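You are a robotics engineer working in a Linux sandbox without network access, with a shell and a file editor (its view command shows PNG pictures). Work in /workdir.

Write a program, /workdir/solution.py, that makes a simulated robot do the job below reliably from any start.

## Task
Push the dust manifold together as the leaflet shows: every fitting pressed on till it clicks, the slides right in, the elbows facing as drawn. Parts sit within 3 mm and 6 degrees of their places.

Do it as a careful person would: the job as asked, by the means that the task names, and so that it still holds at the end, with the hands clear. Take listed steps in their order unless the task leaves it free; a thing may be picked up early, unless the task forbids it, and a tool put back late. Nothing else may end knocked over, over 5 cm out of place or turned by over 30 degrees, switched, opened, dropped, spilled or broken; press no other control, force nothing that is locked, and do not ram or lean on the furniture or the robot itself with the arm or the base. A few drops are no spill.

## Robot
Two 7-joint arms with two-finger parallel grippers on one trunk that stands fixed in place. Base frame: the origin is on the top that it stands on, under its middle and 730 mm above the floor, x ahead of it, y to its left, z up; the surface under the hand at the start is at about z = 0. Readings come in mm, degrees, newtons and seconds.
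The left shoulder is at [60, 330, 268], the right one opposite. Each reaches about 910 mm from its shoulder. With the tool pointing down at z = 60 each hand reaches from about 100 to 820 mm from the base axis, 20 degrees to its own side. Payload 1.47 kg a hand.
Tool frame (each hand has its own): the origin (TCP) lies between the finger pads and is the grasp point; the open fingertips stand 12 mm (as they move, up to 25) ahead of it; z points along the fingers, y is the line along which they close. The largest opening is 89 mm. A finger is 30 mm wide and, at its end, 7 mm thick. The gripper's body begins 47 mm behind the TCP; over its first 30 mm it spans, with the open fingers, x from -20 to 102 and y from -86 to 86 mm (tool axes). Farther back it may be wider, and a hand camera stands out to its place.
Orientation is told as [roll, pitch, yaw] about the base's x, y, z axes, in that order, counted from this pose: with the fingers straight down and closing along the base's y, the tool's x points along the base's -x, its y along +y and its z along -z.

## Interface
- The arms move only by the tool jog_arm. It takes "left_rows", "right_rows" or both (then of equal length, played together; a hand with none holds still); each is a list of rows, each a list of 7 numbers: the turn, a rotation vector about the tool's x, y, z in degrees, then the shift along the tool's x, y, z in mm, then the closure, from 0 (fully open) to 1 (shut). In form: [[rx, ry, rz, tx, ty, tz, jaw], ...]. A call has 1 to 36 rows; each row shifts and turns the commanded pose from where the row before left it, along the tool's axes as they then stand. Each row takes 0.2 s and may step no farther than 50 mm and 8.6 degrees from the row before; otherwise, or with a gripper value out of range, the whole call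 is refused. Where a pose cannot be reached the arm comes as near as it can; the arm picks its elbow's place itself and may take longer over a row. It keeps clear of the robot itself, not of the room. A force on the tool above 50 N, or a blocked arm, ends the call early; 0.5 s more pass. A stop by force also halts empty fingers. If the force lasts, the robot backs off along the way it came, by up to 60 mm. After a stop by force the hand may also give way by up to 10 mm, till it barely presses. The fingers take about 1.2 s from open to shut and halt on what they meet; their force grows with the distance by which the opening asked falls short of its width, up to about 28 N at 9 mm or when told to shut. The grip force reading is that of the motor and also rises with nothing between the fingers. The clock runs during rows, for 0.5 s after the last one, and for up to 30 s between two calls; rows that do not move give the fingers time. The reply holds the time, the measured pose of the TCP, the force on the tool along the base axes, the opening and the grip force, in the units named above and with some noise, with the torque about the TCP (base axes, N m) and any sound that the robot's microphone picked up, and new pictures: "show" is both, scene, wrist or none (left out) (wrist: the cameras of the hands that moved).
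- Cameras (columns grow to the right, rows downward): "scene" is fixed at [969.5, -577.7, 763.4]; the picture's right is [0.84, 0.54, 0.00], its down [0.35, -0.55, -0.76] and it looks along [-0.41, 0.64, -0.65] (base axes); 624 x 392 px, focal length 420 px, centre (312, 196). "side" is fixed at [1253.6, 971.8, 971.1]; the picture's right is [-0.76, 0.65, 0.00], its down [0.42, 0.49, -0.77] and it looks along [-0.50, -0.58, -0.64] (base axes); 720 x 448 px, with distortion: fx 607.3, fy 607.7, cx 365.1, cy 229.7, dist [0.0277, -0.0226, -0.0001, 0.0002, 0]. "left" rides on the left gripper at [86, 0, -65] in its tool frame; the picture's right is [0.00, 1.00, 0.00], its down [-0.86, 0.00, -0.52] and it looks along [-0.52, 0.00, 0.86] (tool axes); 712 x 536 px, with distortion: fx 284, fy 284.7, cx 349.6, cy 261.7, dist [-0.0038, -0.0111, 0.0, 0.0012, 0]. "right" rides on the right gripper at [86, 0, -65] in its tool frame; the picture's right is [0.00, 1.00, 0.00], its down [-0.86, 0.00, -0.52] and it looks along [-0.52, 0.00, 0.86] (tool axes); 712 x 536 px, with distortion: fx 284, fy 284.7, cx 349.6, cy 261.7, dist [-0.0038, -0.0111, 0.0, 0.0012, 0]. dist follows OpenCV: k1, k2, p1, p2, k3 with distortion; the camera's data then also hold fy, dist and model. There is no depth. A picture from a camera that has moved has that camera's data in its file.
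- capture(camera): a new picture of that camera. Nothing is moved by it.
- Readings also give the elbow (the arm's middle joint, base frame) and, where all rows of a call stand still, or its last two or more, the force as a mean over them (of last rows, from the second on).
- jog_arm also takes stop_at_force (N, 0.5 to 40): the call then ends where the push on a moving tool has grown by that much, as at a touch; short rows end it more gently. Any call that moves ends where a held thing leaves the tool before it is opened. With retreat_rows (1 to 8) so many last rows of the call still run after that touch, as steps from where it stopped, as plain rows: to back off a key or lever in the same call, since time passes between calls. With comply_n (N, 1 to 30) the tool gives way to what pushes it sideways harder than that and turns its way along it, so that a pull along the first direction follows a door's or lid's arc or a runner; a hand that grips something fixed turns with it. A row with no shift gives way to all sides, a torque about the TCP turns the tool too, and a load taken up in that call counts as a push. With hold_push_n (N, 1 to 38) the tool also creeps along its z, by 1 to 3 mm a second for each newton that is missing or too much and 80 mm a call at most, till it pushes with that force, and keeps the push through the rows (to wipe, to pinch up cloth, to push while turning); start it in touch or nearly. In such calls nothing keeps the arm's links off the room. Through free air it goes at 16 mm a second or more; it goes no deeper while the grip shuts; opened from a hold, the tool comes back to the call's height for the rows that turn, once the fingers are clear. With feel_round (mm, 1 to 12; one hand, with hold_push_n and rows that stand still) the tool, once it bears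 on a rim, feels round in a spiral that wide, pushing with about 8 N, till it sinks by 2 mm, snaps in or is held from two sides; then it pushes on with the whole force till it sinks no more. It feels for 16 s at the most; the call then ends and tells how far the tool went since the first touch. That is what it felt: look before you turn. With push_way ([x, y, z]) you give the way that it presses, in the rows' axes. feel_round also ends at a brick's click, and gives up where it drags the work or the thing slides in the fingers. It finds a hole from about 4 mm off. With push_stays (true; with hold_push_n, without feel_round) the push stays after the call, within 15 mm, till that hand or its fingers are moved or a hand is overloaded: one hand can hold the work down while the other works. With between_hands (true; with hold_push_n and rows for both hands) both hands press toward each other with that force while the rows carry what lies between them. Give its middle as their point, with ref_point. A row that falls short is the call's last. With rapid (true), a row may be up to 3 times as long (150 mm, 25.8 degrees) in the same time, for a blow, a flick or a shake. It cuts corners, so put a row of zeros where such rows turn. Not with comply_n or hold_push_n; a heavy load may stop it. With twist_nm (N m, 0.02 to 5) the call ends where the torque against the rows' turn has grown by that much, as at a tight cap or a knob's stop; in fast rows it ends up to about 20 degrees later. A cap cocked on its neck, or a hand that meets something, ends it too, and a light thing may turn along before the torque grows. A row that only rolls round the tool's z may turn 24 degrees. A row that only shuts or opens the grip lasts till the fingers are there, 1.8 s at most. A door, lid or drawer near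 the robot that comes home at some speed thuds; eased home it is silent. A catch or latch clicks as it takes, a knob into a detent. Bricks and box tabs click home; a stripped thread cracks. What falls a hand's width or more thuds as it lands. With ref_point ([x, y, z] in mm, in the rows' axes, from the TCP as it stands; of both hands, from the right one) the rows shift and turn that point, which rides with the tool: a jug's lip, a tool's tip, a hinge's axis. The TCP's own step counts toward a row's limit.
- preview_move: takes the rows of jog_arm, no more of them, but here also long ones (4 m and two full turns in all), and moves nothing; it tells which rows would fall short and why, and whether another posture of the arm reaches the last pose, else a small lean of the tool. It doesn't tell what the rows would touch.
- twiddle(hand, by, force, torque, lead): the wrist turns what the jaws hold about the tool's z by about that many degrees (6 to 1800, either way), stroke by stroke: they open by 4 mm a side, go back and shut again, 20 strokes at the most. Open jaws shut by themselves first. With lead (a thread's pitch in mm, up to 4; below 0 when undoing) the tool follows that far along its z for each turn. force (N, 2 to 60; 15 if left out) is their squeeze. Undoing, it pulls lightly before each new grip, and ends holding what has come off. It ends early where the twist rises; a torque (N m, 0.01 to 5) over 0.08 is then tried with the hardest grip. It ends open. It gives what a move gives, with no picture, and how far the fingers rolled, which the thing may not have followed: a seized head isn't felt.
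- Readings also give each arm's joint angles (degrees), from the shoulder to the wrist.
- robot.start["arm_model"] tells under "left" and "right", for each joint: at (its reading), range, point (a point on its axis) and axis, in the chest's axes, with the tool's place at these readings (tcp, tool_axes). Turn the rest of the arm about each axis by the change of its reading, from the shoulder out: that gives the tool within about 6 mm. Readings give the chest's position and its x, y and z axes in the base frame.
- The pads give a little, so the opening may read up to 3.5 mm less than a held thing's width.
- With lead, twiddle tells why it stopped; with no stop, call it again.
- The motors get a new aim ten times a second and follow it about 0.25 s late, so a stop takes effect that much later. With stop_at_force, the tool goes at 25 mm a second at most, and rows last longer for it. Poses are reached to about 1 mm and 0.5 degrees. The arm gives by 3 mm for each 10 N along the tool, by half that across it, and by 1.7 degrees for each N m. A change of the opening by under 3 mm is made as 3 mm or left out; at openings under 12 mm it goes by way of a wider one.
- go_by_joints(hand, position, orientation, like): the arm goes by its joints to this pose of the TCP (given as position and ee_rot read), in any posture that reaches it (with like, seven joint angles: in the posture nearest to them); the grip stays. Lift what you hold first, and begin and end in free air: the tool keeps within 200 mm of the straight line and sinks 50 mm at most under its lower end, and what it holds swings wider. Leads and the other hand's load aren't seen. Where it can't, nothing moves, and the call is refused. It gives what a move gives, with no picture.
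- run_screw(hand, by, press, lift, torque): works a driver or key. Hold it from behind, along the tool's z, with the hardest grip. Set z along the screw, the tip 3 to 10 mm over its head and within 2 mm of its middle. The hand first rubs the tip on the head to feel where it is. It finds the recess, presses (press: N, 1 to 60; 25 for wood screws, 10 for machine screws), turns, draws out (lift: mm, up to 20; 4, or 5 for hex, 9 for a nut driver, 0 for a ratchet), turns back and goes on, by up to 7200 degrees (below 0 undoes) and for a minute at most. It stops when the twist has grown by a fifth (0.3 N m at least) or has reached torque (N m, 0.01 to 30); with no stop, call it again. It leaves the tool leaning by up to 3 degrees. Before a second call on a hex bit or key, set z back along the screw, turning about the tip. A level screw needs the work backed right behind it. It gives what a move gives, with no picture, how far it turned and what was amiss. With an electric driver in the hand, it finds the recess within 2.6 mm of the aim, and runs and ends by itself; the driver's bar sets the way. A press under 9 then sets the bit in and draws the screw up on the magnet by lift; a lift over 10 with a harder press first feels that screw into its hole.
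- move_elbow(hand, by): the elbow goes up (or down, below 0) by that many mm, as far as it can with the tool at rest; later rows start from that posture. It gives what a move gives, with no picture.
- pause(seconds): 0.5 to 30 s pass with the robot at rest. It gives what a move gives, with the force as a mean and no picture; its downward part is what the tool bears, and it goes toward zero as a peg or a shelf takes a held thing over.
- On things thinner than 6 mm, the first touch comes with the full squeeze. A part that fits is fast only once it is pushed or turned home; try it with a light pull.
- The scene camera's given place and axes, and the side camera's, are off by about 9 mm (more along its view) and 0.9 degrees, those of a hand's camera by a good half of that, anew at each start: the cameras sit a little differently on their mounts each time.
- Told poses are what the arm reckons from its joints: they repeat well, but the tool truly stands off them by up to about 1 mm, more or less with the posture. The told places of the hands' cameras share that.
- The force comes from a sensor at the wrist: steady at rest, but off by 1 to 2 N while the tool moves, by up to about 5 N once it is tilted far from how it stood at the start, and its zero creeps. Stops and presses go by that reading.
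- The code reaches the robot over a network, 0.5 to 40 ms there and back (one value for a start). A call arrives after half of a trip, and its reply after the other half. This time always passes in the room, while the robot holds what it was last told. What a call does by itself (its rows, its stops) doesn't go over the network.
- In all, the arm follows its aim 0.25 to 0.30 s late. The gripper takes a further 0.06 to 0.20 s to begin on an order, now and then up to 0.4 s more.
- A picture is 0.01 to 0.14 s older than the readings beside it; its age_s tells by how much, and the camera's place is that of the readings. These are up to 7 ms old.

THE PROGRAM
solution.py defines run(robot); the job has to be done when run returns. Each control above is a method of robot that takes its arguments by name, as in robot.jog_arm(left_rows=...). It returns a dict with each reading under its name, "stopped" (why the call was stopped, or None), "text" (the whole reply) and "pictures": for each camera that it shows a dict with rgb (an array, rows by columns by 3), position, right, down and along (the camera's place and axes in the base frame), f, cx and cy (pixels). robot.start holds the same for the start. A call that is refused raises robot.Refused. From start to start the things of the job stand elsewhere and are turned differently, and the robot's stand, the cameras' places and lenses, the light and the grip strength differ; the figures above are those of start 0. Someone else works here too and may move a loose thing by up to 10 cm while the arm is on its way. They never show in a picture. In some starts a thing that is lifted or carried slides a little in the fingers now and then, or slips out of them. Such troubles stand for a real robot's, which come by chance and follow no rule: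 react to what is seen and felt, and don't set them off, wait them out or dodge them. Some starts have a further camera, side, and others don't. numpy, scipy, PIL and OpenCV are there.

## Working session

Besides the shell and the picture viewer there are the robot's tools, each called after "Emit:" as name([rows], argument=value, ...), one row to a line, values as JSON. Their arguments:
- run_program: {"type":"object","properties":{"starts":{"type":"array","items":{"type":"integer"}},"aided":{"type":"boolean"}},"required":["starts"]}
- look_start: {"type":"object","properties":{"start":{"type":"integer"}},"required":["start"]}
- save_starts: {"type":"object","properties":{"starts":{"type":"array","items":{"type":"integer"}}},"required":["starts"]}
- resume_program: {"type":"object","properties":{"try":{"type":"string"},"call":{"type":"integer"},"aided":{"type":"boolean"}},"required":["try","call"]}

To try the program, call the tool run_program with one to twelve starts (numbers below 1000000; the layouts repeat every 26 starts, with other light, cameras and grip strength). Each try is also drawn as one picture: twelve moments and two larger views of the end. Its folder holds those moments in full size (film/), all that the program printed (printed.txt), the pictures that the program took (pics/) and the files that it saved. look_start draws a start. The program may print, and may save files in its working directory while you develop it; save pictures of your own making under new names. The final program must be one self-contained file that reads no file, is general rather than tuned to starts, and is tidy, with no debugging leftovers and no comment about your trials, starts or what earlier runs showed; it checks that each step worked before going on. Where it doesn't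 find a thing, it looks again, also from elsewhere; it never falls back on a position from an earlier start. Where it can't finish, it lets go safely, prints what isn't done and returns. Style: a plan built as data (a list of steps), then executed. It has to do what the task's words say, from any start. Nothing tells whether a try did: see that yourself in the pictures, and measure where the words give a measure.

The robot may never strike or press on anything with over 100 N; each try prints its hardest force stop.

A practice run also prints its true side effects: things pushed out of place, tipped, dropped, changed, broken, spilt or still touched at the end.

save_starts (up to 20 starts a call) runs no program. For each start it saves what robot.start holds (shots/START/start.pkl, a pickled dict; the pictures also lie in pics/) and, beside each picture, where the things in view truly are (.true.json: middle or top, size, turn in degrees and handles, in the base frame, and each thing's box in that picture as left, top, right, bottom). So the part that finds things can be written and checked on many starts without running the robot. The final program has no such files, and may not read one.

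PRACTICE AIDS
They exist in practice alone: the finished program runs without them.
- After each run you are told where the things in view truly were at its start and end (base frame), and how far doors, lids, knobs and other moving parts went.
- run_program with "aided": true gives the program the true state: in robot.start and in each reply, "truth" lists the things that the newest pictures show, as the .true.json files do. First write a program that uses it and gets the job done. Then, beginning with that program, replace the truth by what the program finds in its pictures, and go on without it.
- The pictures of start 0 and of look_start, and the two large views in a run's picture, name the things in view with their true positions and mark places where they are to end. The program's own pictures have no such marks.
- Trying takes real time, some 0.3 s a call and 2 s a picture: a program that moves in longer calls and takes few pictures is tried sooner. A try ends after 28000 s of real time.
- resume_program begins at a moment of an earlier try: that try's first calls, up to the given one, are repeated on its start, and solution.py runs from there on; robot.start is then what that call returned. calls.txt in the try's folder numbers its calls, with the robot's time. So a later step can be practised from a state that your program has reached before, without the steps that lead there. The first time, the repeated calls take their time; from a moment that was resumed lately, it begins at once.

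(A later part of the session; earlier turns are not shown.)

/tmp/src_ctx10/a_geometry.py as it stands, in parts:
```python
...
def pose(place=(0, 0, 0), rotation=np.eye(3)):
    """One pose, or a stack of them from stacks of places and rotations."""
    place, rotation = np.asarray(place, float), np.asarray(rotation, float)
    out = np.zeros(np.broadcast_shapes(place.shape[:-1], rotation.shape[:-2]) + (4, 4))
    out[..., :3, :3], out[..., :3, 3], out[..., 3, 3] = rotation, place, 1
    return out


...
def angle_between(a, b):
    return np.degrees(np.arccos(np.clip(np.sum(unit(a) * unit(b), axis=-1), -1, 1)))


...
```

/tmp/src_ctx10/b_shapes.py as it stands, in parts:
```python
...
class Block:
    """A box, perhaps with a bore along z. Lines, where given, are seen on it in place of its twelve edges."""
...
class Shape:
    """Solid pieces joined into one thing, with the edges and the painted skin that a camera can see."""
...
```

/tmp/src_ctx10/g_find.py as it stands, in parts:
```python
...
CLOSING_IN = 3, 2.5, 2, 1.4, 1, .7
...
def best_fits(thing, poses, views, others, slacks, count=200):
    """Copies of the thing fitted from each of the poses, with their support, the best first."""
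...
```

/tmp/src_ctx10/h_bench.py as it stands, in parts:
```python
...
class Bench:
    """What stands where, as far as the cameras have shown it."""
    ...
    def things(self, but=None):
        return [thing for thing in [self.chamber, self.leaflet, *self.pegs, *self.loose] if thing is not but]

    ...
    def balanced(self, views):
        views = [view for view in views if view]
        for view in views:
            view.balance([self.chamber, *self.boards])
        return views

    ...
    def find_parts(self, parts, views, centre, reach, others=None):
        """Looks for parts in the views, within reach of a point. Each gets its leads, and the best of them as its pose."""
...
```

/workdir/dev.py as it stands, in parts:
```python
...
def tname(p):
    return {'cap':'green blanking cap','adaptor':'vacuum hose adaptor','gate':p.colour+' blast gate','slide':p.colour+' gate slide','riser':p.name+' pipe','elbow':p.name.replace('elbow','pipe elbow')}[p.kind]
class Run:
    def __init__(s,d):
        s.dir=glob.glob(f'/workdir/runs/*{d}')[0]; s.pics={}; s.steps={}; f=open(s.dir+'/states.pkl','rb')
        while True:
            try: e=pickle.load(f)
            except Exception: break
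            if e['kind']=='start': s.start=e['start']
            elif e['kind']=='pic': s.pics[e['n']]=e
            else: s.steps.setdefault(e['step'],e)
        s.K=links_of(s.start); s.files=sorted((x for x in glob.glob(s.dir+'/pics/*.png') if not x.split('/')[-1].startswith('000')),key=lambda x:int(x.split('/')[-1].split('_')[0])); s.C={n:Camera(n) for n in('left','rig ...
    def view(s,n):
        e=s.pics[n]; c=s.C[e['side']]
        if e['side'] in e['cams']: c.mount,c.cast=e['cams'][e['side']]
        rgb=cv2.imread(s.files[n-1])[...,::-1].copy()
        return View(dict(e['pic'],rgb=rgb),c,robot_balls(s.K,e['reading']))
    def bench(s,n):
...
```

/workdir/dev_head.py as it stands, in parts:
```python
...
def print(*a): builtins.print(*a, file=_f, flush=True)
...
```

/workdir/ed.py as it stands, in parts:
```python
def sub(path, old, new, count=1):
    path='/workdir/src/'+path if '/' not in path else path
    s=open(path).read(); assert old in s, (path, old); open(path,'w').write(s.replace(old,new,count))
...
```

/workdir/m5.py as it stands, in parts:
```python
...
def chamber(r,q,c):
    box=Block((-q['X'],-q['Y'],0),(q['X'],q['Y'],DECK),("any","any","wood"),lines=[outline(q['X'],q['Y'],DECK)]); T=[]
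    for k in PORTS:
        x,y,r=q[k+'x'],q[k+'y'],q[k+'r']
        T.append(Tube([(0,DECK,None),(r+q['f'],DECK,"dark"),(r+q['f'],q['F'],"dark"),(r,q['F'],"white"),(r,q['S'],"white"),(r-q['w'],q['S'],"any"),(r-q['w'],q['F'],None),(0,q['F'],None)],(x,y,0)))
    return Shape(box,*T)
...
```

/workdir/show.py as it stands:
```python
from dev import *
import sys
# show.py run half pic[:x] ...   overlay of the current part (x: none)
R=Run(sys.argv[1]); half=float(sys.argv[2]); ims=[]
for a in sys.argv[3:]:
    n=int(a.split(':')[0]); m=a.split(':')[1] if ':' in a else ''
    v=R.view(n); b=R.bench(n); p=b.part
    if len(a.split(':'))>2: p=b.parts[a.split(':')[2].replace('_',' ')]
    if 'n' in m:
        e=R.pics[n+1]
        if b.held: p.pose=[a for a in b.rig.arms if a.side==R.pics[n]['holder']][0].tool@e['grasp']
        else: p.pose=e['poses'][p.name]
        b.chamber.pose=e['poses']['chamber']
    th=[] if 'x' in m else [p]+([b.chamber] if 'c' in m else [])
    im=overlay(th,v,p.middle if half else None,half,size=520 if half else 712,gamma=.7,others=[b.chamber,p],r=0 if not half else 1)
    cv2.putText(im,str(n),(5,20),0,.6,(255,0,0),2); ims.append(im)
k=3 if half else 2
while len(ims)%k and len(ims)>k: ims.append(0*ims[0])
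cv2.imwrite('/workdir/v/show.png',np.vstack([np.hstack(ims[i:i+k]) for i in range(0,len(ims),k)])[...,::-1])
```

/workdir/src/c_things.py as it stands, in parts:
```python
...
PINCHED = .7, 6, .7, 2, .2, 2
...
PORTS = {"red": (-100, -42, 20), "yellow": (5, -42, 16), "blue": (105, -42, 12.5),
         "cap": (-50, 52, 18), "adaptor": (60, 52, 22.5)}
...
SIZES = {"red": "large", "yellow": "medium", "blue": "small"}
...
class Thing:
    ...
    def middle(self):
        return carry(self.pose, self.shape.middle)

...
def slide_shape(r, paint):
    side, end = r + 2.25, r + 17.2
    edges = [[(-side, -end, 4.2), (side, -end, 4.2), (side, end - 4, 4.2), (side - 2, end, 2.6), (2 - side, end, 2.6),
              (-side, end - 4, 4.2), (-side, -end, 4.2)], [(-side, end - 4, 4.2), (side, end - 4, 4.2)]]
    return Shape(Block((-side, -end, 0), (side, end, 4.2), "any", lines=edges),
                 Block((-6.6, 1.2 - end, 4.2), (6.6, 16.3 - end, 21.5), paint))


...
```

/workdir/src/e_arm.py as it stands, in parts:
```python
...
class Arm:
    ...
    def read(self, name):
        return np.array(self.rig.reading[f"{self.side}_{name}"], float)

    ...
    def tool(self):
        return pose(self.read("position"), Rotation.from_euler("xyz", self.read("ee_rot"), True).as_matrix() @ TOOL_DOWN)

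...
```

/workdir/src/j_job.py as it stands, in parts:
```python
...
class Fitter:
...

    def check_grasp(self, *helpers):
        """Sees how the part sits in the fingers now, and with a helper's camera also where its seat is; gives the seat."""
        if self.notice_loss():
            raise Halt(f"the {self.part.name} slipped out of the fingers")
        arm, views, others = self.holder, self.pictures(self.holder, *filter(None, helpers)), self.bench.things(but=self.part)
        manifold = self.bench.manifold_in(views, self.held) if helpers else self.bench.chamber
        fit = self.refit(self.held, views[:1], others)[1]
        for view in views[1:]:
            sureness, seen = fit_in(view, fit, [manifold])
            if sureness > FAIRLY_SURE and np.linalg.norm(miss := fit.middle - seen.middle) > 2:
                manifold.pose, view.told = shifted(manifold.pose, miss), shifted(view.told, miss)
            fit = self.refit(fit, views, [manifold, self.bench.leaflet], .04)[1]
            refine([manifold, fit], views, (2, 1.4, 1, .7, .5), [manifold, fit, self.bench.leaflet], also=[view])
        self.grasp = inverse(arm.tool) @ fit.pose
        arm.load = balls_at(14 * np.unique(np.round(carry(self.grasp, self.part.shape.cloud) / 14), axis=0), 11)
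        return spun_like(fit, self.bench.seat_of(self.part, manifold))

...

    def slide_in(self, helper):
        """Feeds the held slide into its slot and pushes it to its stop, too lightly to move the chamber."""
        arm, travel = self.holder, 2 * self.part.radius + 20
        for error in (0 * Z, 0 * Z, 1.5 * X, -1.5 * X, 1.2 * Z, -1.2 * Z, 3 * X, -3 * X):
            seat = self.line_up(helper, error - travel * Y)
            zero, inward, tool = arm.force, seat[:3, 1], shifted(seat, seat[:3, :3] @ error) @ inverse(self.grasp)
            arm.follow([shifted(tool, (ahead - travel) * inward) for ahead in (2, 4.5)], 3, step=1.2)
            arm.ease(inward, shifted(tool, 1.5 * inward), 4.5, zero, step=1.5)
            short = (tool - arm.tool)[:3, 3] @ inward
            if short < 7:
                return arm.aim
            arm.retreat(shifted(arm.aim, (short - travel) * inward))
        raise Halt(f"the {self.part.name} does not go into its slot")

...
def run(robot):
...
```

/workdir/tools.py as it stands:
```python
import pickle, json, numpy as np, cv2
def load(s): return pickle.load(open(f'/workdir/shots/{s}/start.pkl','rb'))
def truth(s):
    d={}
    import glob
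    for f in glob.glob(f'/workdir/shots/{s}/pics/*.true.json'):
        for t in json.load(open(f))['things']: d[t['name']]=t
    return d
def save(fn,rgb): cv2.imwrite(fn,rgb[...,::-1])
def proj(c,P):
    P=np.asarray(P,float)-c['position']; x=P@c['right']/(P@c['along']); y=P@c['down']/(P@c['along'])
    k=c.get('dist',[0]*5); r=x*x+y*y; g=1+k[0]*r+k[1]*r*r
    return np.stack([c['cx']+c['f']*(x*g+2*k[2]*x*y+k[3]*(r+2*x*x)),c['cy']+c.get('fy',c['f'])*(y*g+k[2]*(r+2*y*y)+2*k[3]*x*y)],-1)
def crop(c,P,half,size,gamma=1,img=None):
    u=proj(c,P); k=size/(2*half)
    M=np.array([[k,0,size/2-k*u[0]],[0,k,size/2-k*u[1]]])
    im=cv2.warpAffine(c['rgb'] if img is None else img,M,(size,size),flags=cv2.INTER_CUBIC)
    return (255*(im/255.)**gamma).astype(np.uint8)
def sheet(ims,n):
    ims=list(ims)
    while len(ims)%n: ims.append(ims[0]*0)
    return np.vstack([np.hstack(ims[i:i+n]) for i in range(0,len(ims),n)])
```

Emit:
resume_program(try="032_start167", call=308, aided=true)

```text
start 167: the program ran to its end; ended at 1282 s after 560 calls; force stops 0; side effects: none; picture: runs/035_start167/film.png
truly, at the start (base frame, mm): dust manifold chamber middle [541.0, 286.0, 39.0], turned 173.0 degrees; red gate slide middle [661.0, 69.0, 20.0], turned 87.0 degrees; yellow gate slide middle [664.0, -119.0, 20.0], turned 10.0 degrees; blue gate slide middle [668.0, -19.0, 20.0], turned -154.0 degrees; red blast gate middle [553.0, -10.0, 31.0], turned 87.0 degrees; large riser pipe middle [618.0, 687.0, 31.0], turned -89.0 degrees; large pipe elbow middle [525.0, 617.0, 30.0], turned 62.0 degrees; yellow blast gate middle [496.0, 84.0, 31.0], turned 72.0 degrees; medium riser pipe middle [471.0, 491.0, 27.0], turned -173.0 degrees; medium pipe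 elbow middle [531.0, 436.0, 17.0], turned -132.0 degrees; blue blast gate middle [599.0, -97.0, 31.0], turned 45.0 degrees; small riser pipe middle [420.0, 468.0, 23.0], turned 98.0 degrees; small pipe elbow middle [668.0, 615.0, 23.0], turned -116.0 degrees; green blanking cap middle [423.0, 66.0, 19.0], turned 25.0 degrees; vacuum hose adaptor middle [465.0, -12.0, 31.0], turned 79.0 degrees; manifold leaflet middle [252.0, 298.0, 133.0], turned 92.0 degrees
truly, at the end (base frame, mm): dust manifold chamber middle [541.0, 286.0, 39.0], turned 173.0 degrees; red gate slide middle [647.0, 329.0, 93.0], turned 174.0 degrees; yellow gate slide middle [543.0, 341.0, 93.0], turned 173.0 degrees; blue gate slide middle [444.0, 354.0, 93.0], turned 172.0 degrees; red blast gate middle [645.0, 315.0, 85.0], turned 173.0 degrees; large riser pipe middle [618.0, 687.0, 31.0], turned -89.0 degrees; large pipe elbow middle [525.0, 617.0, 30.0], turned 62.0 degrees; yellow blast gate middle [541.0, 328.0, 85.0], turned 173.0 degrees; medium riser pipe middle [471.0, 491.0, 27.0], turned -173.0 degrees; medium pipe elbow middle [531.0, 436.0, 17.0], turned -132.0 degrees; blue blast gate middle [442.0, 340.0, 85.0], turned 173.0 degrees; small riser pipe middle [420.0, 468.0, 23.0], turned 98.0 degrees; small pipe elbow middle [668.0, 615.0, 23.0], turned -116.0 degrees; green blanking cap middle [584.0, 228.0, 73.0], turned 86.0 degrees; vacuum hose adaptor middle [475.0, 241.0, 96.0], turned -48.0 degrees
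```

```bash
cd /workdir; grep -n "next_move \|HALT\|RESULT\|umble\|TUMB\|< confirm\|leant\|REFUS\|< inspect\|> hand_over\|> set_down" runs/035_start167/log.txt | cut -c1-160
```

```text
8:   < confirm 0.63 0.62 True err [ 1.2 -0.7  0.1] tilt 0.2/0 yaw -154.2/-154.0 
25: > hand_over 
52: > set_down 
67: TUMBLED blue slide
86:     < confirm 0.47 True err [ 1.6 -0.8  2.8] tilt 155.7/155 yaw -147.7/-149.0 
88:     < next_move  10.9 REST l29/36 l29/42 r16/76 r16/30 cpu 3
97:       !! HALT sighting the blue slide is not where it was 0.37 0.52
114:     < confirm 0.50 True err [ 2.7 -2.   6.1] tilt 156.7/155 yaw -148.5/-149.0 
116:     < next_move  17.4 REST l29/22 l29/57 r16/76 r16/30 
125:       !! HALT sighting the blue slide is not where it was 0.32 0.55
141:     < confirm 0.45 True err [ 3.5 -2.5  7.5] tilt 155.8/155 yaw -147.8/-149.0 
143:     < next_move  20.5 REST l29/9 l29/68 r16/79 r16/30 cpu 3
155:       !! HALT sighting the blue slide is not where it was 0.12 0.49
177:     < confirm 0.39 0.43 0.43 0.41 0.43 0.41 0.40 True err [0.4 1.7 4.6] tilt 155.1/155 yaw -149.0/-149.0 
179:     < next_move  21.2 REST r29/5 r29/71 l16/68 l16/30 
198:   > hand_over 
201:     REFUSED go_by_joints go_by_joints was refused: it found no way there; nothing moved [ 47.  17. -41. 112. -27.  18.  10.]
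202:     REFUSED go_by_joints go_by_joints was refused: it found no way there; nothing moved [ 65.  13. -59. 118. -77. -16.  18.]
205:     REFUSED go_by_joints go_by_joints was refused: it found no way there; nothing moved [ 47.  17. -41. 112. -27.  18.  10.]
234:   > set_down 
243:     !! HALT set_down the left arm fell short: stopped (left hand): the held thing left the tool; the commanded pose is now the measured one 
262:     < confirm 0.04 0.01 0.60 0.60 0.60 True err [ 1.3 -1.  -0.1] tilt 2.4/3 yaw 26.8/27.0 
264:     < next_move  3.8 l14/32 l14/30 
347:     < inspect 0.37 0.36 0.50 0.55 0.55 0.2 mm 0.1 deg [ 0.   0.  -0.2] err [ 0.6 -1.4  0. ] tilt 0.2/1 yaw 173.0/173.0 
349:RESULT blue slide None
358:   < confirm 0.56 True err [ 0.9 -0.8  0.3] tilt 0.5/0 yaw 9.8/10.0 
375: > hand_over 
400: > set_down 
416: TUMBLED yellow slide
436:     < confirm 0.59 True err [ 0.7 -0.2  3.4] tilt 158.7/159 yaw -148.9/-150.0 
438:     < next_move  11.4 r36/21 r36/90 l14/90 l14/0 
457:   > hand_over 
559:     < inspect 0.54 0.51 0.52 0.52 0.56 0.3 mm 0.2 deg [-0.  -0.  -0.3] err [-0.5 -0.3  0.2] tilt 0.1/0 yaw 172.9/173.0 
561:RESULT yellow slide None
569:   < confirm 0.64 True err [ 0.1 -0.6 -0.2] tilt 0.3/0 yaw 86.7/87.0 
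586: > hand_over 
604:     !! HALT sighting the red slide is not where it was 0.20 0.47
606:   > set_down 
622: TUMBLED red slide
640:     < confirm 0.70 True err [ 0.8 -0.4  0.3] tilt 0.3/0 yaw 29.8/30.0 
642:     < next_move  2.3 l14/15 l14/15 
738:     < inspect 0.44 0.54 0.57 0.60 1.4 mm 0.6 deg [ 0.8 -1.1 -0.1] err [ 0.5 -0.1  0.6] tilt 0.8/0 yaw 172.7/174.0 
739:RESULT red slide None
```

```bash
cd /workdir && export OMP_NUM_THREADS=1 OPENBLAS_NUM_THREADS=1 && sed -n '76,97p;596,604p' runs/035_start167/log.txt | grep PIC; ls runs/035_start167/pics | head -5;  ls runs/035_start167/pics | wc -l; cat src/b_shapes.py | sed -n '1,140p'
```

```text
     . #368 PIC 9 right
     . #373 PIC 10 right
       . #379 PIC 11 left
     . #759 PIC 61 right
346_right.json
346_right.png
350_right.json
350_right.png
352_right.json
146


# ---------------------------------------------------------------- shapes

SPACING = 3.0

# A paint is a range each of ln(red / green), ln(green / blue) and the mean ln of the three.
PAINTS = {
    "red": ((.66, 9), (-.2, .5), (2.6, 9)),
    "yellow": ((.08, .7), (.72, 9), (3.3, 9)),
    "blue": ((-9, -.22), (-9, -.2), (3.0, 9)),
    "green": ((-9, -.22), (.15, 9), (3.0, 9)),
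    "white": ((-.13, .17), (-.12, .2), (4.85, 9)),
    "grey": ((-.2, .14), (-.2, .13), (3.2, 5.1)),
    "dark": ((-.3, .25), (-.3, .25), (0, 4.15)),
    "wood": ((.12, .38), (.2, .55), (4.8, 9)),
    "paper": ((.01, .19), (.07, .27), (4.6, 9)),
    "peg": ((.22, .48), (.27, .62), (4.3, 9)),
}


class Tube:
    """A wall drawn as (radius, height, paint) corners and turned about z.

    With bend = (height, radius) the axis curves through a quarter turn toward +x from that height on.
    A corner's paint is that of the side which starts at it; a side without paint lies hidden.
    """
    CELL, BORDER = .125, 4

    def __init__(self, wall, place=(0, 0, 0), bend=None):
        self.frame, self.bend = pose(place), bend
        corners = np.array([corner[:2] for corner in wall], float)
        self.foot = corners[:, 1].min() - self.BORDER
        size = (corners.max(0) + self.BORDER - [0, self.foot]) / self.CELL
        filled = np.zeros(size[::-1].astype(int), np.uint8)
        cv2.fillPoly(filled, [np.round((corners - [0, self.foot]) / self.CELL).astype(np.int32)], 1)
        self.solid = cv2.distanceTransform(filled, cv2.DIST_L2, 5) * self.CELL > .3
        self.creases, self.skin, self.bands = [], [], []
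        for (*corner, paint), after, before in zip(wall, np.roll(corners, -1, 0), wall[-1:] + wall[:-1]):
            if corner[0] > 0 and (paint or before[2]):
                points, out, axis = self.ring(*corner)
                self.creases.append((points, np.cross(axis, out)))
            wider, higher = unit(after - corner)
            for radius, height in between(corner, after, SPACING) if paint else []:
                points, out, axis = self.ring(radius, height)
                self.skin.append((points, higher * out - wider * axis, paint))
                if higher > .5:
                    self.bands.append([*self.axis_at(height)[0], *axis, radius, -wider / higher])
        points = np.vstack([patch[0] for patch in self.skin + self.creases])
        self.low, self.high = points.min(0), points.max(0)

    def axis_at(self, height):
        if self.bend is None or height <= self.bend[0]:
            return height * Z, Z
        start, radius = self.bend
        angle = min((height - start) / radius, np.pi / 2)
        axis = np.sin(angle) * X + np.cos(angle) * Z
        centre = radius * (1 - np.cos(angle)) * X + (start + radius * np.sin(angle)) * Z
        return centre + (height - start - radius * angle) * axis, axis

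    def ring(self, radius, height):
        centre, axis = self.axis_at(height)
        count = max(3, int(2 * np.pi * radius / SPACING))
        flat = level((np.arange(count) + height % 1) * 360 / count)
        out = flat[:, :1] * np.cross(Y, axis) + flat[:, 1:2] * Y
        return centre + radius * out, out, axis

    def inside(self, points):
        x, y, z = np.moveaxis(points, -1, 0)
        if self.bend is not None:
            start, radius = self.bend
            x, z = x - radius, z - start
            angle = np.clip(np.arctan2(z + x, z - x) + np.pi / 4, 0, np.pi / 2)
            cos, sin = np.cos(angle), np.sin(angle)
            x, z = x * cos - z * sin + radius, x * sin + z * cos + start + radius * angle
        rows, columns = self.solid.shape
        row = np.clip((z - self.foot) / self.CELL + .5, 0, rows - 1).astype(np.int32)
        return self.solid[row, np.minimum(np.sqrt(x * x + y * y) / self.CELL + .5, columns - 1).astype(np.int32)]


class Block:
    """A box, perhaps with a bore along z. Lines, where given, are seen on it in place of its twelve edges."""

    def __init__(self, low, high, paint, bore=0.0, lines=None, frame=np.eye(4), spacing=SPACING):
        self.low, self.high, self.bore, self.frame = np.array(low, float), np.array(high, float), bore, frame
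        self.creases, self.skin, self.bands = [], [], []
        corners = list(product(*zip(low, high)))
        if lines is None:
            lines = [(a, b) for a, b in combinations(corners, 2) if np.count_nonzero(np.subtract(a, b)) == 1]
        for start, end in [join for line in lines for join in zip(line, line[1:])]:
            points = between(start, end, spacing)
            self.creases.append((points, np.tile(unit(np.subtract(end, start)), (len(points), 1))))
        paints = [paint] * 3 if isinstance(paint, str) else paint
        for axis, (end, sign) in product(range(3), ((self.low, -1), (self.high, 1))):
            grid = [[end[i]] if i == axis else between([low[i]], [high[i]], spacing)[:, 0] for i in range(3)]
            points = np.array(list(product(*grid)))
            points = points[np.hypot(points[:, 0], points[:, 1]) >= bore]
            self.skin.append((points, np.tile(sign * np.eye(3)[axis], (len(points), 1)), paints[axis]))

    def inside(self, points):
        hit = points[..., 0] ** 2 + points[..., 1] ** 2 > (self.bore + .3) ** 2 if self.bore else True
        for i in range(3):
            hit = hit & (points[..., i] > self.low[i] + .3) & (points[..., i] < self.high[i] - .3)
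        return hit


class Shape:
    """Solid pieces joined into one thing, with the edges and the painted skin that a camera can see."""
    SIGHTS = spread(150)
    SKETCH_EDGES, SKETCH_SKIN = 48, 20

    def __init__(self, *pieces):
        self.pieces = [(piece, inverse(piece.frame)) for piece in pieces]

        def gathered(name):
            pairs = [(carry(piece.frame, patch[0]), patch[1] @ piece.frame[:3, :3].T)
                     for piece in pieces for patch in getattr(piece, name)]
            return [np.vstack(column) for column in zip(*pairs)]

        self.creases, self.tangents = gathered("creases")
        self.bands = np.array([[*carry(piece.frame, band[:3]), *piece.frame[:3, :3] @ band[3:6], *band[6:]]
                               for piece in pieces for band in piece.bands]).reshape(-1, 8)
        points, normals = gathered("skin")
        paints = np.concatenate([np.full(len(patch[0]), list(PAINTS).index(patch[2]) if patch[2] in PAINTS else -1)
                                 for piece in pieces for patch in piece.skin])
        bare = ~np.any([piece.inside(carry(local, points + .9 * normals)) for piece, local in self.pieces], 0)
        self.points, self.normals, self.paints = points[bare], normals[bare], paints[bare]
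        self.cloud = np.vstack([self.points, self.creases])
        self.low, self.high = self.cloud.min(0), self.cloud.max(0)
        self.middle = (self.low + self.high) / 2
        self.radius = np.linalg.norm(self.cloud - self.middle, axis=1).max()
        self.hull = self.cloud[np.unique((spread(300) @ self.cloud.T).argmax(1))]
        self.sketches = {}

    @cached_property
    def tree(self):
        return cKDTree(self.cloud)

    def joined(self, other, at):
        """This shape with another fixed on it."""
```

```bash
cd /workdir && export OMP_NUM_THREADS=1 OPENBLAS_NUM_THREADS=1 && cat src/b_shapes.py | sed -n '140,200p'; python - <<'P'
import re
s=open('dev.py').read()
s=s.replace("key=lambda x:int(x.split('/')[-1].split('_')[0])); s.C","key=lambda x:int(x.split('/')[-1].split('_')[0])); s.files=s.files[max(0,len(s.files)-len(s.pics)):]; s.C")
open('dev.py','w').write(s)
P
ls runs/035_start167/pics/*.png | wc -l; grep -c PIC runs/035_start167/log.txt; python show.py 035_start167 50 9:nx 10:nx 11:x 10:n:blue_slide 11::blue_slide 61::red_slide
```

```text
        """This shape with another fixed on it."""
        added = [copy(piece) for piece, _ in other.pieces]
        for piece in added:
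            piece.frame = at @ piece.frame
        return Shape(*(piece for piece, _ in self.pieces), *added)

    def painted(self, paint):
        return self.points[self.paints == list(PAINTS).index(paint)]

    def hides(self, points, eye):
        """Whether the shape lies between each of the points and the eye."""
        hidden = np.zeros(len(points), bool)
        for piece, local in self.pieces:
            starts = carry(local, points)
            rays = unit(carry(local, eye) - starts) + 1e-9
            to_low, to_high = (piece.low + .3 - starts) / rays, (piece.high - .3 - starts) / rays
            near, far = np.maximum(np.minimum(to_low, to_high).max(1), 0), np.maximum(to_low, to_high).min(1)
            cross = (far > near) & ~hidden
            if cross.any():
                depths = near[cross, None] + (far - near)[cross, None] * np.linspace(.1, 1, 36) ** 1.5 - .1
                hidden[cross] = piece.inside((starts[cross, None] + depths[..., None] * rays[cross, None]).astype("f")).any(1)
        return hidden

    def edges(self, eye, count):
        """Points and tangents of the creases and outlines that the eye sees, out of about so many in all."""
        centre, axis, radius, slope = np.split(self.bands, [3, 6, 7], axis=1)
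        height = np.sum((eye - centre) * axis, axis=1, keepdims=True)
        toward = eye - centre - height * axis
        cos = (radius - slope * height) / np.maximum(np.linalg.norm(toward, axis=1, keepdims=True), 1e-6)
        cos = np.where(abs(cos) < .97, cos, np.nan)
        ahead, aside = cos * unit(toward), np.sqrt(1 - cos ** 2) * np.cross(axis, unit(toward))
        outs = ahead + aside, ahead - aside
        points = np.vstack([self.creases] + [centre + radius * out for out in outs])
        tangents = np.vstack([self.tangents] + [unit(axis - slope * out) for out in outs])
        chosen = np.flatnonzero(abs(np.sum(unit(eye - points) * tangents, axis=1)) < .96)
        chosen = evenly(chosen, min(count, len(chosen)))
        chosen = chosen[~self.hides(points[chosen], eye)]
        return points[chosen], tangents[chosen]

    def skin(self, eye, count):
        """Points and paints of the skin that the eye sees, out of so many spread evenly over what faces it."""
        facing = np.sum(unit(eye - self.points) * self.normals, axis=1)
        area = np.cumsum(np.where((facing > .3) & (self.paints >= 0), facing, 1e-9))
        chosen = np.searchsorted(area, area[-1] * (np.arange(count) + .5) / count)
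        chosen = chosen[~self.hides(self.points[chosen] + .3 * self.normals[chosen], eye) & (self.paints[chosen] >= 0)]
        return self.points[chosen], self.paints[chosen]

    def sketch(self, directions):
        """For each direction, a fixed number of edge points and tangents, and of skin points and paints."""
        sights, which = np.unique((directions @ self.SIGHTS.T).argmax(1), return_inverse=True)
        for sight in set(sights) - set(self.sketches):
            eye = self.middle + self.SIGHTS[sight] * (300 + 2 * self.radius)
            edges, skin = self.edges(eye, 4 * self.SKETCH_EDGES), self.skin(eye, 3 * self.SKETCH_SKIN)
            if not len(edges[0]) or not len(skin[0]):
                edges, skin = (self.creases, self.tangents), (self.points, np.maximum(self.paints, 0))
            self.sketches[sight] = [evenly(a, self.SKETCH_EDGES) for a in edges] + [evenly(a, self.SKETCH_SKIN) for a in skin]
        return [np.stack(column)[which] for column in zip(*(self.sketches[sight] for sight in sights))]
73
72Traceback (most recent call last):
  File "/workdir/show.py", line 15, in <module>
    im=overlay(th,v,p.middle if half else None,half,size=520 if half else 712,gamma=.7,others=[b.chamber,p],r=0 if not half else 1)
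                    ^^^^^^^^
  File "/workdir/src/c_things.py", line 32, in middle
    return carry(self.pose, self.shape.middle)
  File "/workdir/src/a_geometry.py", line 55, in carry
    return frame[..., :3, :3] @ points + frame[..., :3, 3]
           ~~~~~^^^^^^^^^^^^^
TypeError: 'NoneType' object is not subscriptable
```

View /workdir/v/show.png

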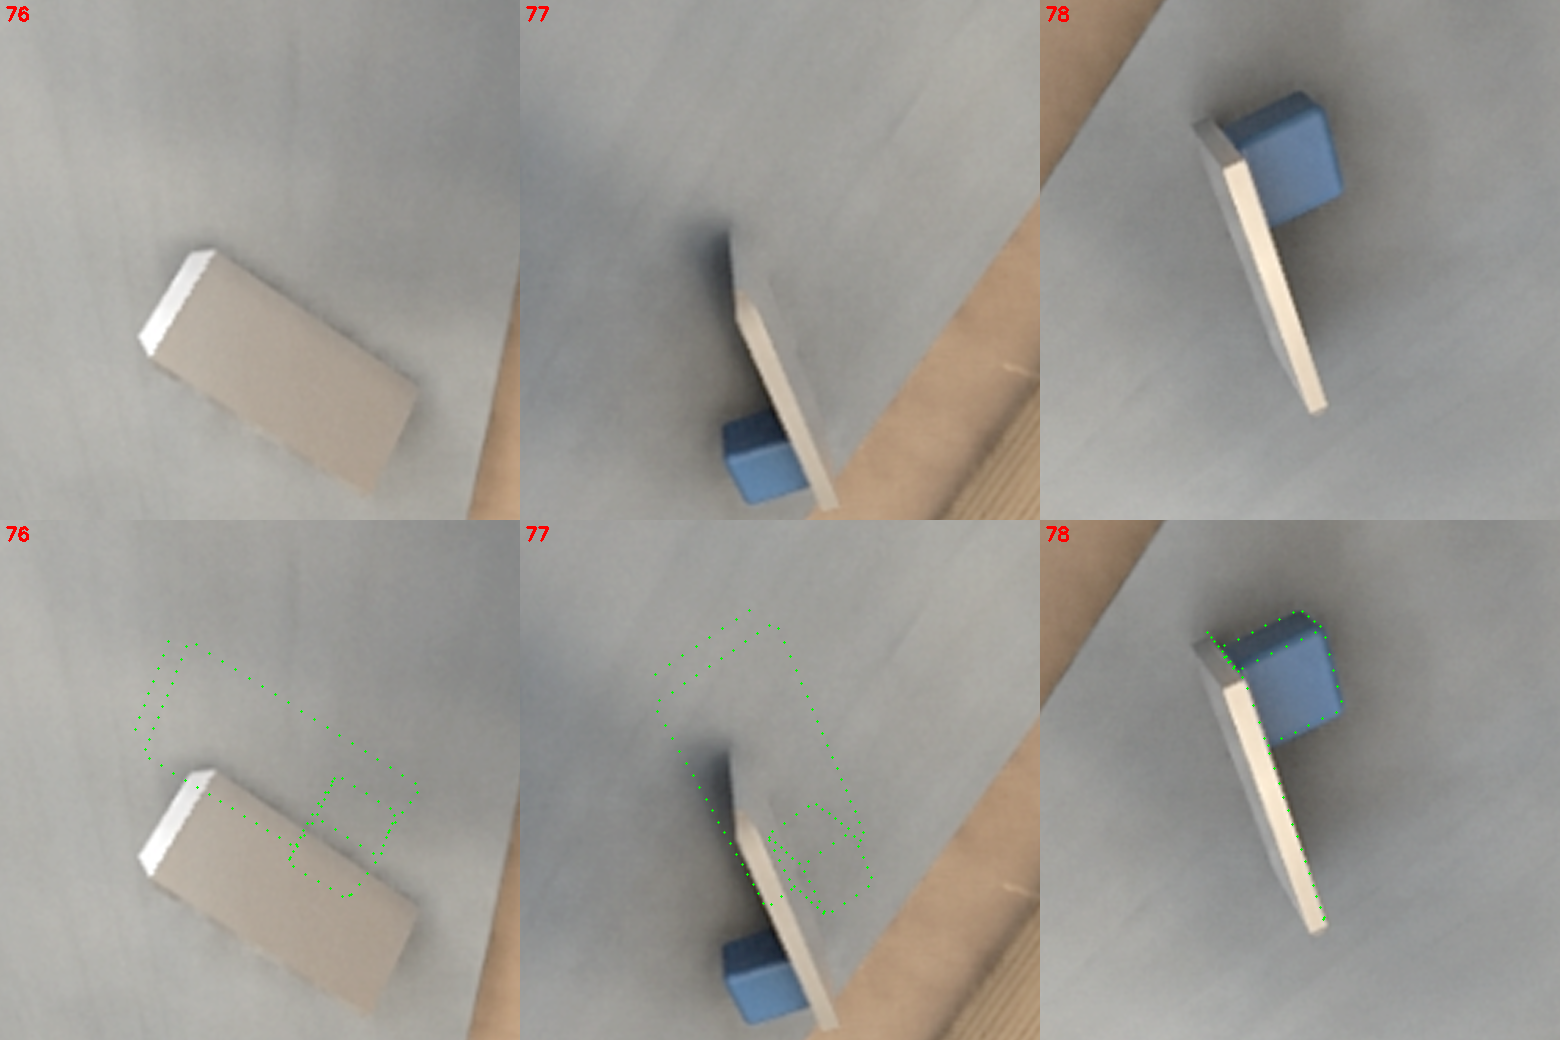

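```bash
cd /workdir && export OMP_NUM_THREADS=1 OPENBLAS_NUM_THREADS=1 && sed -i 's/size=520 if half/size=400 if half/' show.py && python show.py 035_start167 50 9:x 10:n:blue_slide 11::blue_slide 61:x 61
```

```text
(no output)
```

View /workdir/v/show.png

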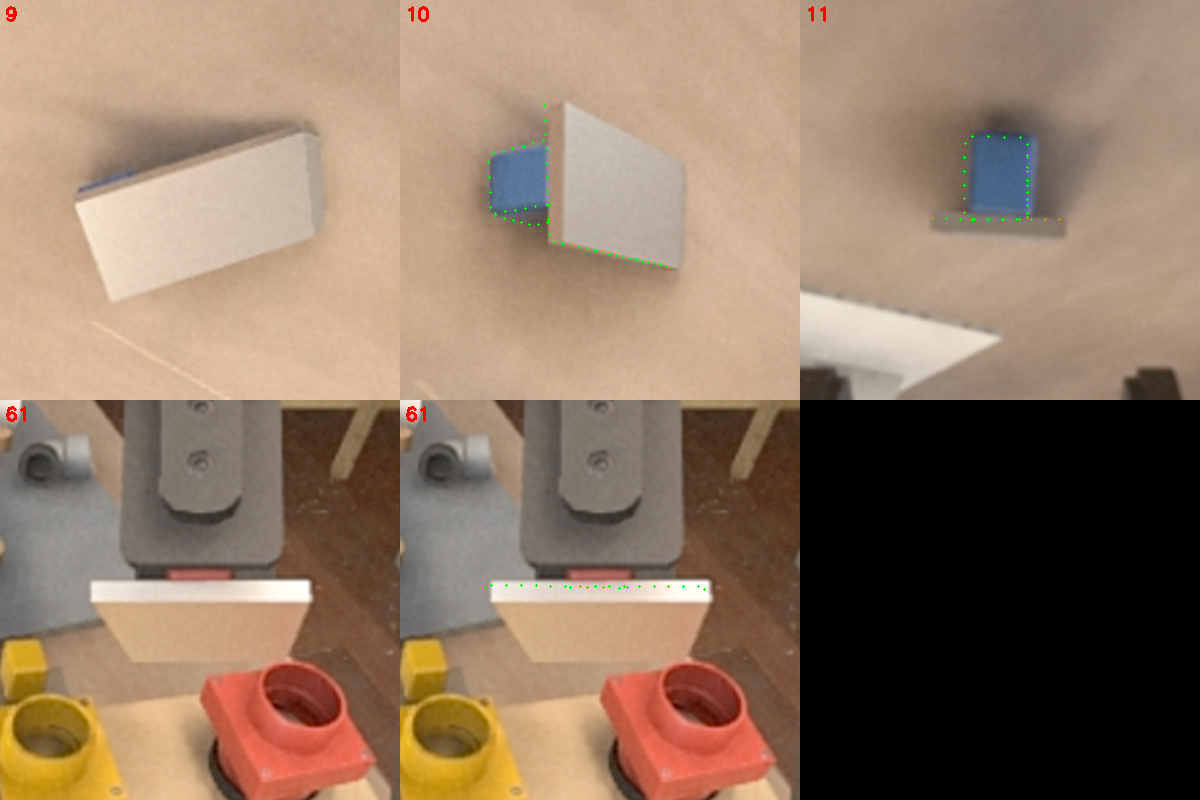

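```bash
cd /workdir && export OMP_NUM_THREADS=1 OPENBLAS_NUM_THREADS=1 && cat > t65.py <<'P'
from dev import *
import sys
def shape2(r,paint,inset):
    side,end=r+2.25,r+17.2
    def face(z,tip,i=0): s=side-i; return [[(-s,i-end,z),(s,i-end,z),(s,end-4,z),(s-2,end-i,tip),(2-s,end-i,tip),(-s,end-4,z),(-s,i-end,z)],[(-s,end-4,z),(s,end-4,z)]]
    return Shape(Block((-side,-end,0),(side,end,4.2),"any",lines=face(4.2,2.6)+face(0,1.6,inset)),Block((-6.6,1.2-end,4.2),(6.6,16.3-end,21.5),paint))
SH={c:[slide_shape(PORTS[c][2],c),shape2(PORTS[c][2],c,0),shape2(PORTS[c][2],c,.45)] for c in SIZES}
res={}
for d in sys.argv[1:]:
    R=Run(d); ns=sorted(R.pics)
    for n in ns[:-1]:
        e=R.pics[n]; st=e['stack']
        if not e['part'] or 'slide' not in e['part'] or not st: continue
        kind=st[-1]; b=None
        if kind=='confirm' and R.pics[n+1]['stack'][-1:]==['confirm'] and R.pics.get(n+2,e)['stack'][-1:]==['sighting']:
            b=R.bench(n+2); p=b.parts[e['part']]; V=[R.view(n),R.view(n+1)]
        elif kind=='check_grasp' and e['holder']==e['side']:
            b=R.bench(n); p=b.held; a=[a for a in b.rig.arms if a.side==e['holder']][0]; p=replace(p,stiffness=PINCHED,axes=a.tool[:3,:3],in_shadow=True); V=[R.view(n)]
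            kind+='_slot' if 'slide_in' in st else ''
        if b is None or p.pose is None: continue
        t=[x for x in e['truth'] or [] if x['name']==tname(p)]
        if not t: continue
        t=t[0]; kind+='_flip' if t['tilt']>100 else ''
        row=[]
        for sh in SH[p.colour]:
            s,f=best_fits(replace(p,shape=sh),[p.pose],V,b.things(b.parts[p.name]),CLOSING_IN)[0]
            er=f.middle-t['centre']; row.append([s,np.linalg.norm(er),abs(er[2]),abs(angle_between(f.pose[:3,2],Z)-t['tilt'])])
        res.setdefault(kind,[]).append(row)
for k,r in res.items():
    r=np.array(r); print(k,len(r)); print(np.hstack([r.mean(0),r[:,:,:1].min(0),r[:,:,1:].max(0)]))
P
python t65.py 035_start167 033_start166 031_start160 031_start161 031_start162 031_start163 032_start164 032_start166 032_start167 032_start168 028_start156 028_start157 028_start158 028_start159
```

```text
confirm 54
[[  0.65  10.04   0.72   2.71   0.34 472.21  18.72 125.17]
 [  0.63  10.03   0.75   2.82   0.21 472.32  18.63 125.05]
 [  0.64  10.03   0.74   2.69   0.21 471.3   19.29 124.78]]
check_grasp 65
[[0.49 1.32 0.57 0.83 0.23 6.25 5.36 5.49]
 [0.52 1.27 0.57 0.77 0.23 6.05 5.35 4.87]
 [0.51 1.29 0.55 0.76 0.23 6.11 5.33 4.65]]
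check_grasp_flip 5
[[0.43 2.75 1.87 1.85 0.23 5.03 4.94 5.59]
 [0.49 2.4  1.95 1.03 0.31 4.83 4.82 2.07]
 [0.53 2.11 1.63 1.16 0.38 2.89 2.87 2.08]]
confirm_flip 7
[[0.48 4.48 3.8  0.54 0.42 8.65 7.5  1.62]
 [0.52 2.16 1.2  1.11 0.4  5.89 3.28 3.71]
 [0.54 1.81 1.22 0.95 0.42 2.26 1.93 1.31]]
check_grasp_slot 60
[[0.49 2.07 1.16 1.52 0.29 7.43 5.47 5.16]
 [0.51 2.07 1.17 1.49 0.27 7.49 5.53 5.16]
 [0.5  2.06 1.18 1.48 0.28 7.58 5.6  5.15]]
```

```bash
cd /workdir && export OMP_NUM_THREADS=1 OPENBLAS_NUM_THREADS=1 && python - <<'P'
from ed import sub
sub('src/c_things.py','''    side, end = r + 2.25, r + 17.2
    edges = [[(-side, -end, 4.2), (side, -end, 4.2), (side, end - 4, 4.2), (side - 2, end, 2.6), (2 - side, end, 2.6),
              (-side, end - 4, 4.2), (-side, -end, 4.2)], [(-side, end - 4, 4.2), (side, end - 4, 4.2)]]
    return Shape(Block((-side, -end, 0), (side, end, 4.2), "any", lines=edges),
''','''    def face(x, y, z, tip):
        return [[(-x, -y, z), (x, -y, z), (x, y - 4, z), (x - 2, y, tip), (2 - x, y, tip), (-x, y - 4, z), (-x, -y, z)],
                [(-x, y - 4, z), (x, y - 4, z)]]

    side, end = r + 2.25, r + 17.2
    return Shape(Block((-side, -end, 0), (side, end, 4.2), "any", lines=face(side, end, 4.2, 2.6) + face(side - .45, end - .45, 0, 1.6)),
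''')
P
sed -n '635,700p' runs/032_start164/log.txt | grep -v "go_\|jog" | cut -c1-170; cat src/f_vision.py | sed -n '/^def support/,/^def scan/p'
```

```text
 > fit red slide
   > confirm red slide
     . #453 PIC 85 right
     . #455 PIC 86 right
     . #457 PIC 87 right
     < confirm 0.20 0.32 0.35 0.30 0.30 0.16 0.16 0.34 True err [-305.1 -359.9   18.7] tilt 136.2/11 yaw -121.9/61.0 
   > next_move
     < next_move  8.5 r44/29 r44/76 l14/79 l14/15 
   > pick_up 
     > sighting 
       . #460 PIC 88 right
       !! HALT sighting the red slide is not where it was 0.16 0.17
   > let_go
   > confirm red slide
     . #462 PIC 89 right
     . #464 PIC 90 right
     . #466 PIC 91 right
     < confirm 0.18 0.24 0.21 0.21 0.20 0.12 0.15 0.17 False err [-305.1 -359.9   18.7] tilt 136.2/11 yaw -121.9/61.0 
   > confirm red slide
     . #470 PIC 92 left
     . #472 PIC 93 left
     . #474 PIC 94 left
     < confirm 0.23 0.21 0.23 0.44 0.44 0.36 0.37 0.39 False err [-54.5 530.8  20.4] tilt 32.8/11 yaw -84.4/61.0 cpu 4
   > tour
     . #476 PIC 95 left
     . #478 PIC 96 left
     . #480 PIC 97 left
     . #482 PIC 98 left
     . #484 PIC 99 left
     . #486 PIC 100 left
     . #488 PIC 101 left
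     . #491 PIC 102 right
     . #493 PIC 103 right
     . #495 PIC 104 right
     . #497 PIC 105 right
     . #499 PIC 106 right
     . #501 PIC 107 right
def support(thing, views, others=(), slack=.5):
    """From 0 to 1, how well the views bear out a thing's edges and paint; what cannot be seen earns little."""
    others = [other for other in others if other is not thing]
    edges, paints = [np.full(25, .25)], [np.full(5, .5)]
    for view in views:
        edges.append(view.measure(thing, others, slack, 300)[3])
        points, paint = thing.shape.skin(carry(inverse(thing.pose), view.eye), 80)
        points = carry(thing.pose, points)
        seen = view.sees(points, others)
        columns, rows = np.round(view.project(points[seen])).astype(int).T
        paints.append(view.paints[paint[seen], rows, columns] / 255)
    return np.concatenate(edges).mean() * np.concatenate(paints).mean() ** (.15 if thing.in_shadow else .5)


def scan(shape, poses, shifts, views, slack):
```

```bash
cd /workdir && export OMP_NUM_THREADS=1 OPENBLAS_NUM_THREADS=1 && cat > t66.py <<'P'
# replay of the survey's find_parts: t66.py [-v] run...
from dev import *
import sys
V='-v' in sys.argv
_fa=Bench.fit_at
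def fa(s,part,seed,views,others):
    r=_fa(s,part,seed,views,others)
    if V: print('   ',part.name,seed,'%.2f'%r[0],r[1].middle.round(),'tilt %.0f'%angle_between(r[1].pose[:3,2],Z))
    return r
Bench.fit_at=fa
for d in [a for a in sys.argv[1:] if a[0]!='-']:
    R=Run(d); ns=[n for n,e in R.pics.items() if e['stack'][:1]==['survey'] and e['side']!='scene']; first=max(ns)+1
    b=R.bench(first); views=[]; T={}
    for n in ns:
        R.pics[n]['cams']=R.pics[first]['cams']; views.append(R.view(n))
        for t in R.pics[n]['truth'] or []: T[t['name']]=t
    for p in b.parts.values(): p.pose=None
    b.pegs=[]; t0=time.time()
    b.find_parts(b.parts.values(),b.balanced(views),b.chamber.middle,800)
    bad=[]
    for p in b.parts.values():
        t=T.get(tname(p))
        if p.pose is None: bad.append(p.name+' missing')
        elif t and (np.linalg.norm(p.middle-t['centre'])>6 or abs(angle_between(p.pose[:3,2],Z)-t['tilt'])>12): bad.append('%s %s tilt %.0f/%s leads %s'%(p.name,(p.middle-t['centre']).round(),angle_between(p.pose[:3,2],Z),t['tilt'],[np.linalg.norm(l.middle-t['centre']).round() for l in p.leads]))
    print(d,'%.0fs'%(time.time()-t0),bad,flush=True)
P
python t66.py -v 032_start164
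```

```text
    cap [ 382.22 -227.97   34.  ] 0.72 [ 372. -237.   18.] tilt 2
    adaptor [402.22  42.03  73.  ] 0.13 [398.  40.  88.] tilt 5
    large elbow [402.22  42.03  73.  ] 0.00 [397.  41.  87.] tilt 7
    medium elbow [402.22  42.03  73.  ] 0.16 [401.  39.  82.] tilt 13
    small elbow [402.22  42.03  73.  ] 0.17 [398.  39.  74.] tilt 63
    adaptor [407.22 262.03  34.  ] 0.12 [426. 256.  41.] tilt 32
    large elbow [407.22 262.03  34.  ] 0.53 [444. 265.  29.] tilt 110
    medium elbow [407.22 262.03  34.  ] 0.33 [443. 259.  32.] tilt 111
    small elbow [407.22 262.03  34.  ] 0.27 [427. 266.  26.] tilt 123
    adaptor [482.22 -22.97  73.  ] 0.08 [474. -23.  91.] tilt 13
    medium elbow [482.22 -22.97  73.  ] 0.11 [479. -20.  82.] tilt 9
    small elbow [482.22 -22.97  73.  ] 0.14 [487. -16.  79.] tilt 10
    adaptor [ 477.22 -127.97   65.  ] 0.12 [ 474. -132.   89.] tilt 10
    medium elbow [ 477.22 -127.97   65.  ] 0.19 [ 483. -135.   87.] tilt 82
    small elbow [ 477.22 -127.97   65.  ] 0.19 [ 473. -127.   89.] tilt 135
    adaptor [387.22 -72.97  65.  ] 0.11 [390. -59.  89.] tilt 14
    medium elbow [387.22 -72.97  65.  ] 0.14 [385. -64.  85.] tilt 9
    small elbow [387.22 -72.97  65.  ] 0.16 [389. -67.  77.] tilt 5
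    adaptor [ 357.22 -382.97   34.  ] 0.17 [ 357. -405.   42.] tilt 124
    medium elbow [ 357.22 -382.97   34.  ] 0.25 [ 348. -406.   41.] tilt 70
    small elbow [ 357.22 -382.97   34.  ] 0.23 [ 347. -401.   32.] tilt 57
    adaptor [ 362.22 -412.97   44.  ] 0.44 [ 346. -413.   32.] tilt 100
    medium elbow [ 362.22 -412.97   44.  ] 0.28 [ 346. -420.   33.] tilt 104
    small elbow [ 362.22 -412.97   44.  ] 0.27 [ 345. -423.   40.] tilt 107
    medium elbow [597.22 252.03  26.  ] 0.30 [596. 273.  21.] tilt 90
    small elbow [597.22 252.03  26.  ] 0.50 [599. 269.  22.] tilt 91
    medium elbow [ 357.22 -437.97   34.  ] 0.35 [ 346. -422.   30.] tilt 106
    medium elbow [457.22 202.03  26.  ] 0.56 [481. 204.  26.] tilt 102
    red gate [527.22 307.03  44.  ] 0.13 [519. 320.  32.] tilt 93
    red slide [527.22 307.03  44.  ] 0.22 [555. 315.  40.] tilt 33
    large riser [527.22 307.03  44.  ] 0.62 [540. 320.  31.] tilt 93
    red gate [ 477.22 -422.97   44.  ] 0.56 [ 476. -441.   31.] tilt 1
    red slide [ 477.22 -422.97   44.  ] 0.26 [ 471. -449.   15.] tilt 149
    red slide [ 632.22 -222.97   18.  ] 0.61 [ 610. -215.   19.] tilt 11
    yellow gate [ 472.22 -232.97   44.  ] 0.62 [ 465. -246.   30.] tilt 0
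    yellow slide [ 472.22 -232.97   44.  ] 0.29 [ 470. -254.   31.] tilt 154
    medium riser [ 472.22 -232.97   44.  ] 0.11 [ 456. -237.   29.] tilt 89
    yellow slide [332.22 257.03  44.  ] 0.24 [320. 228.  22.] tilt 148
    medium riser [332.22 257.03  44.  ] 0.55 [325. 253.  28.] tilt 93
    yellow slide [ 542.22 -377.97   18.  ] 0.52 [ 573. -385.   20.] tilt 0
    blue gate [ 367.22 -297.97   44.  ] 0.54 [ 367. -311.   30.] tilt 0
    blue slide [ 367.22 -297.97   44.  ] 0.23 [ 371. -317.   26.] tilt 45
    small riser [ 367.22 -297.97   44.  ] 0.10 [ 367. -311.   25.] tilt 3
    blue slide [332.22 427.03  34.  ] 0.19 [338. 401.  14.] tilt 144
    small riser [332.22 427.03  34.  ] 0.51 [333. 424.  22.] tilt 103
    blue slide [ 567.22 -327.97   18.  ] 0.49 [ 542. -326.   20.] tilt 0
032_start164 35s []
```

```bash
cd /workdir && export OMP_NUM_THREADS=1 OPENBLAS_NUM_THREADS=1 && (python t66.py 031_start160 031_start161 031_start162 031_start163 032_start166 032_start167 032_start168 028_start156 028_start157 > m1.txt 2>&1 & python t66.py 028_start158 028_start159 026_start139 026_start147 026_start153 026_start154 023_start150 023_start151 023_start152 > m2.txt 2>&1; wait); cat m1.txt m2.txt; grep "survey\|err.*tilt" runs/032_start164/log.txt | head -18 | cut -c1-400
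```

```text
031_start160 54s []
031_start161 46s []
031_start162 42s []
031_start163 37s []
032_start166 37s []
032_start167 30s []
032_start168 36s []
028_start156 55s []
028_start157 40s []
028_start158 35s []
028_start159 56s []
026_start139 59s []
026_start147 44s []
026_start153 57s []
026_start154 44s []
023_start150 93s []
023_start151 48s []
023_start152 41s []
 > survey 
   < survey 0.32 0.10 0.20 0.52 0.51 0.49 0.49 0.62 
      cap err [-0.2 -0.7 -0.9] tilt 1.4/0 yaw 0.0/166.0
      adaptor err [-0.3 -1.1  0.9] tilt 99.8/100 yaw 6.0/95.0
      red gate err [-0.2 -1.   0. ] tilt 0.5/0 yaw -15.6/-106.0
      red slide err [-122.5 -220.6    6.9] tilt 165.7/11 yaw 73.8/61.0
      large riser err [-0.4  1.   0.1] tilt 93.0/93 yaw -179.7/82.0
      large elbow err [-0.5  1.1  0.1] tilt 109.5/110 yaw -138.8/41.0
      yellow gate err [-0.2 -0.6 -0.7] tilt 0.3/0 yaw 170.6/-9.0
      yellow slide err [ 0.4 -0.4  0.1] tilt 0.2/0 yaw -97.5/-97.0
      medium riser err [-0.8  0.8  0.5] tilt 93.3/94 yaw -0.5/-120.0
      medium elbow err [ 0.2  0.5 -0.1] tilt 102.2/103 yaw -178.6/47.0
      blue gate err [-0.2 -0.8 -0.4] tilt 0.3/0 yaw 8.7/-81.0
      blue slide err [-0.3 -0.7 -0.2] tilt 0.5/0 yaw 89.9/90.0
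      small riser err [-0.2  0.7 -0.3] tilt 102.6/103 yaw 18.6/149.0
      small elbow err [ 0.6  0.7 -0.1] tilt 91.9/90 yaw -100.2/-101.0 cpu 65
     < confirm 0.50 0.56 0.48 True err [-0.4 -0.7  1.5] tilt 100.1/100 yaw 5.9/95.0 
       < check_grasp 0.45 0.45 [ 0.6 -0.7  0.1] [-0.2 -0.6 -0. ] err [-0.2  3.7  1.7] tilt 98.9/100 yaw -84.7/97.0 
```

```bash
cd /workdir && for d in runs/02[0-8]* runs/03[1-5]*; do [ -f $d/log.txt ] || continue; python - $d <<'P'
import sys,re
L=open(sys.argv[1]+'/log.txt').read().split('\n'); out=[]; cur='';stage='';t0=0;picks=0
for i,l in enumerate(L):
    s=l.strip()
    if s.startswith('> fit '): cur=s[6:]
    if re.match(r'> (pick_up|hand_over|seat|set_down|press_on|slide_in|call_helper)',s): stage=s[2:].strip(); picks+=stage=='pick_up'
    if 'held thing left' in s and s.startswith('. #'):
        m=re.search(r'(\d+)s (\w+) . \[(.*?)\]',s); out.append('%s/%s/%s z%.0f'%(cur,stage,m.group(2),float(m.group(3).split(',')[2])))
if picks: print(sys.argv[1][5:],picks,out)
P
done
```

```text
022_start144 28 []
022_start146 20 ['adaptor/seat/go_ z145', 'large riser/pick_up/jog z109']
022_start148 30 []
022_start149 16 ['red slide/seat/go_ z150']
023_start150 17 ['blue gate/pick_up/jog z84']
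023_start151 17 []
023_start152 15 []
023_start155 15 []
026_start139 18 ['medium elbow/pick_up/jog z91']
026_start147 14 []
026_start153 21 ['medium elbow/pick_up/jog z117']
026_start154 17 []
028_start156 15 []
028_start157 17 ['blue slide/seat/go_ z125', 'yellow slide/pick_up/jog z114']
028_start158 16 []
028_start159 15 []
031_start160 16 []
031_start161 14 []
031_start162 16 []
031_start163 15 []
032_start164 15 []
032_start166 17 ['blue slide/pick_up/jog z109', 'yellow slide/pick_up/jog z106']
032_start167 14 []
032_start168 15 ['yellow slide/seat/go_ z123']
033_start166 5 ['blue slide/pick_up/jog z109', 'yellow slide/seat/go_ z158']
034_start167 3 []
035_start167 10 ['blue slide/set_down/go_ z111']
```

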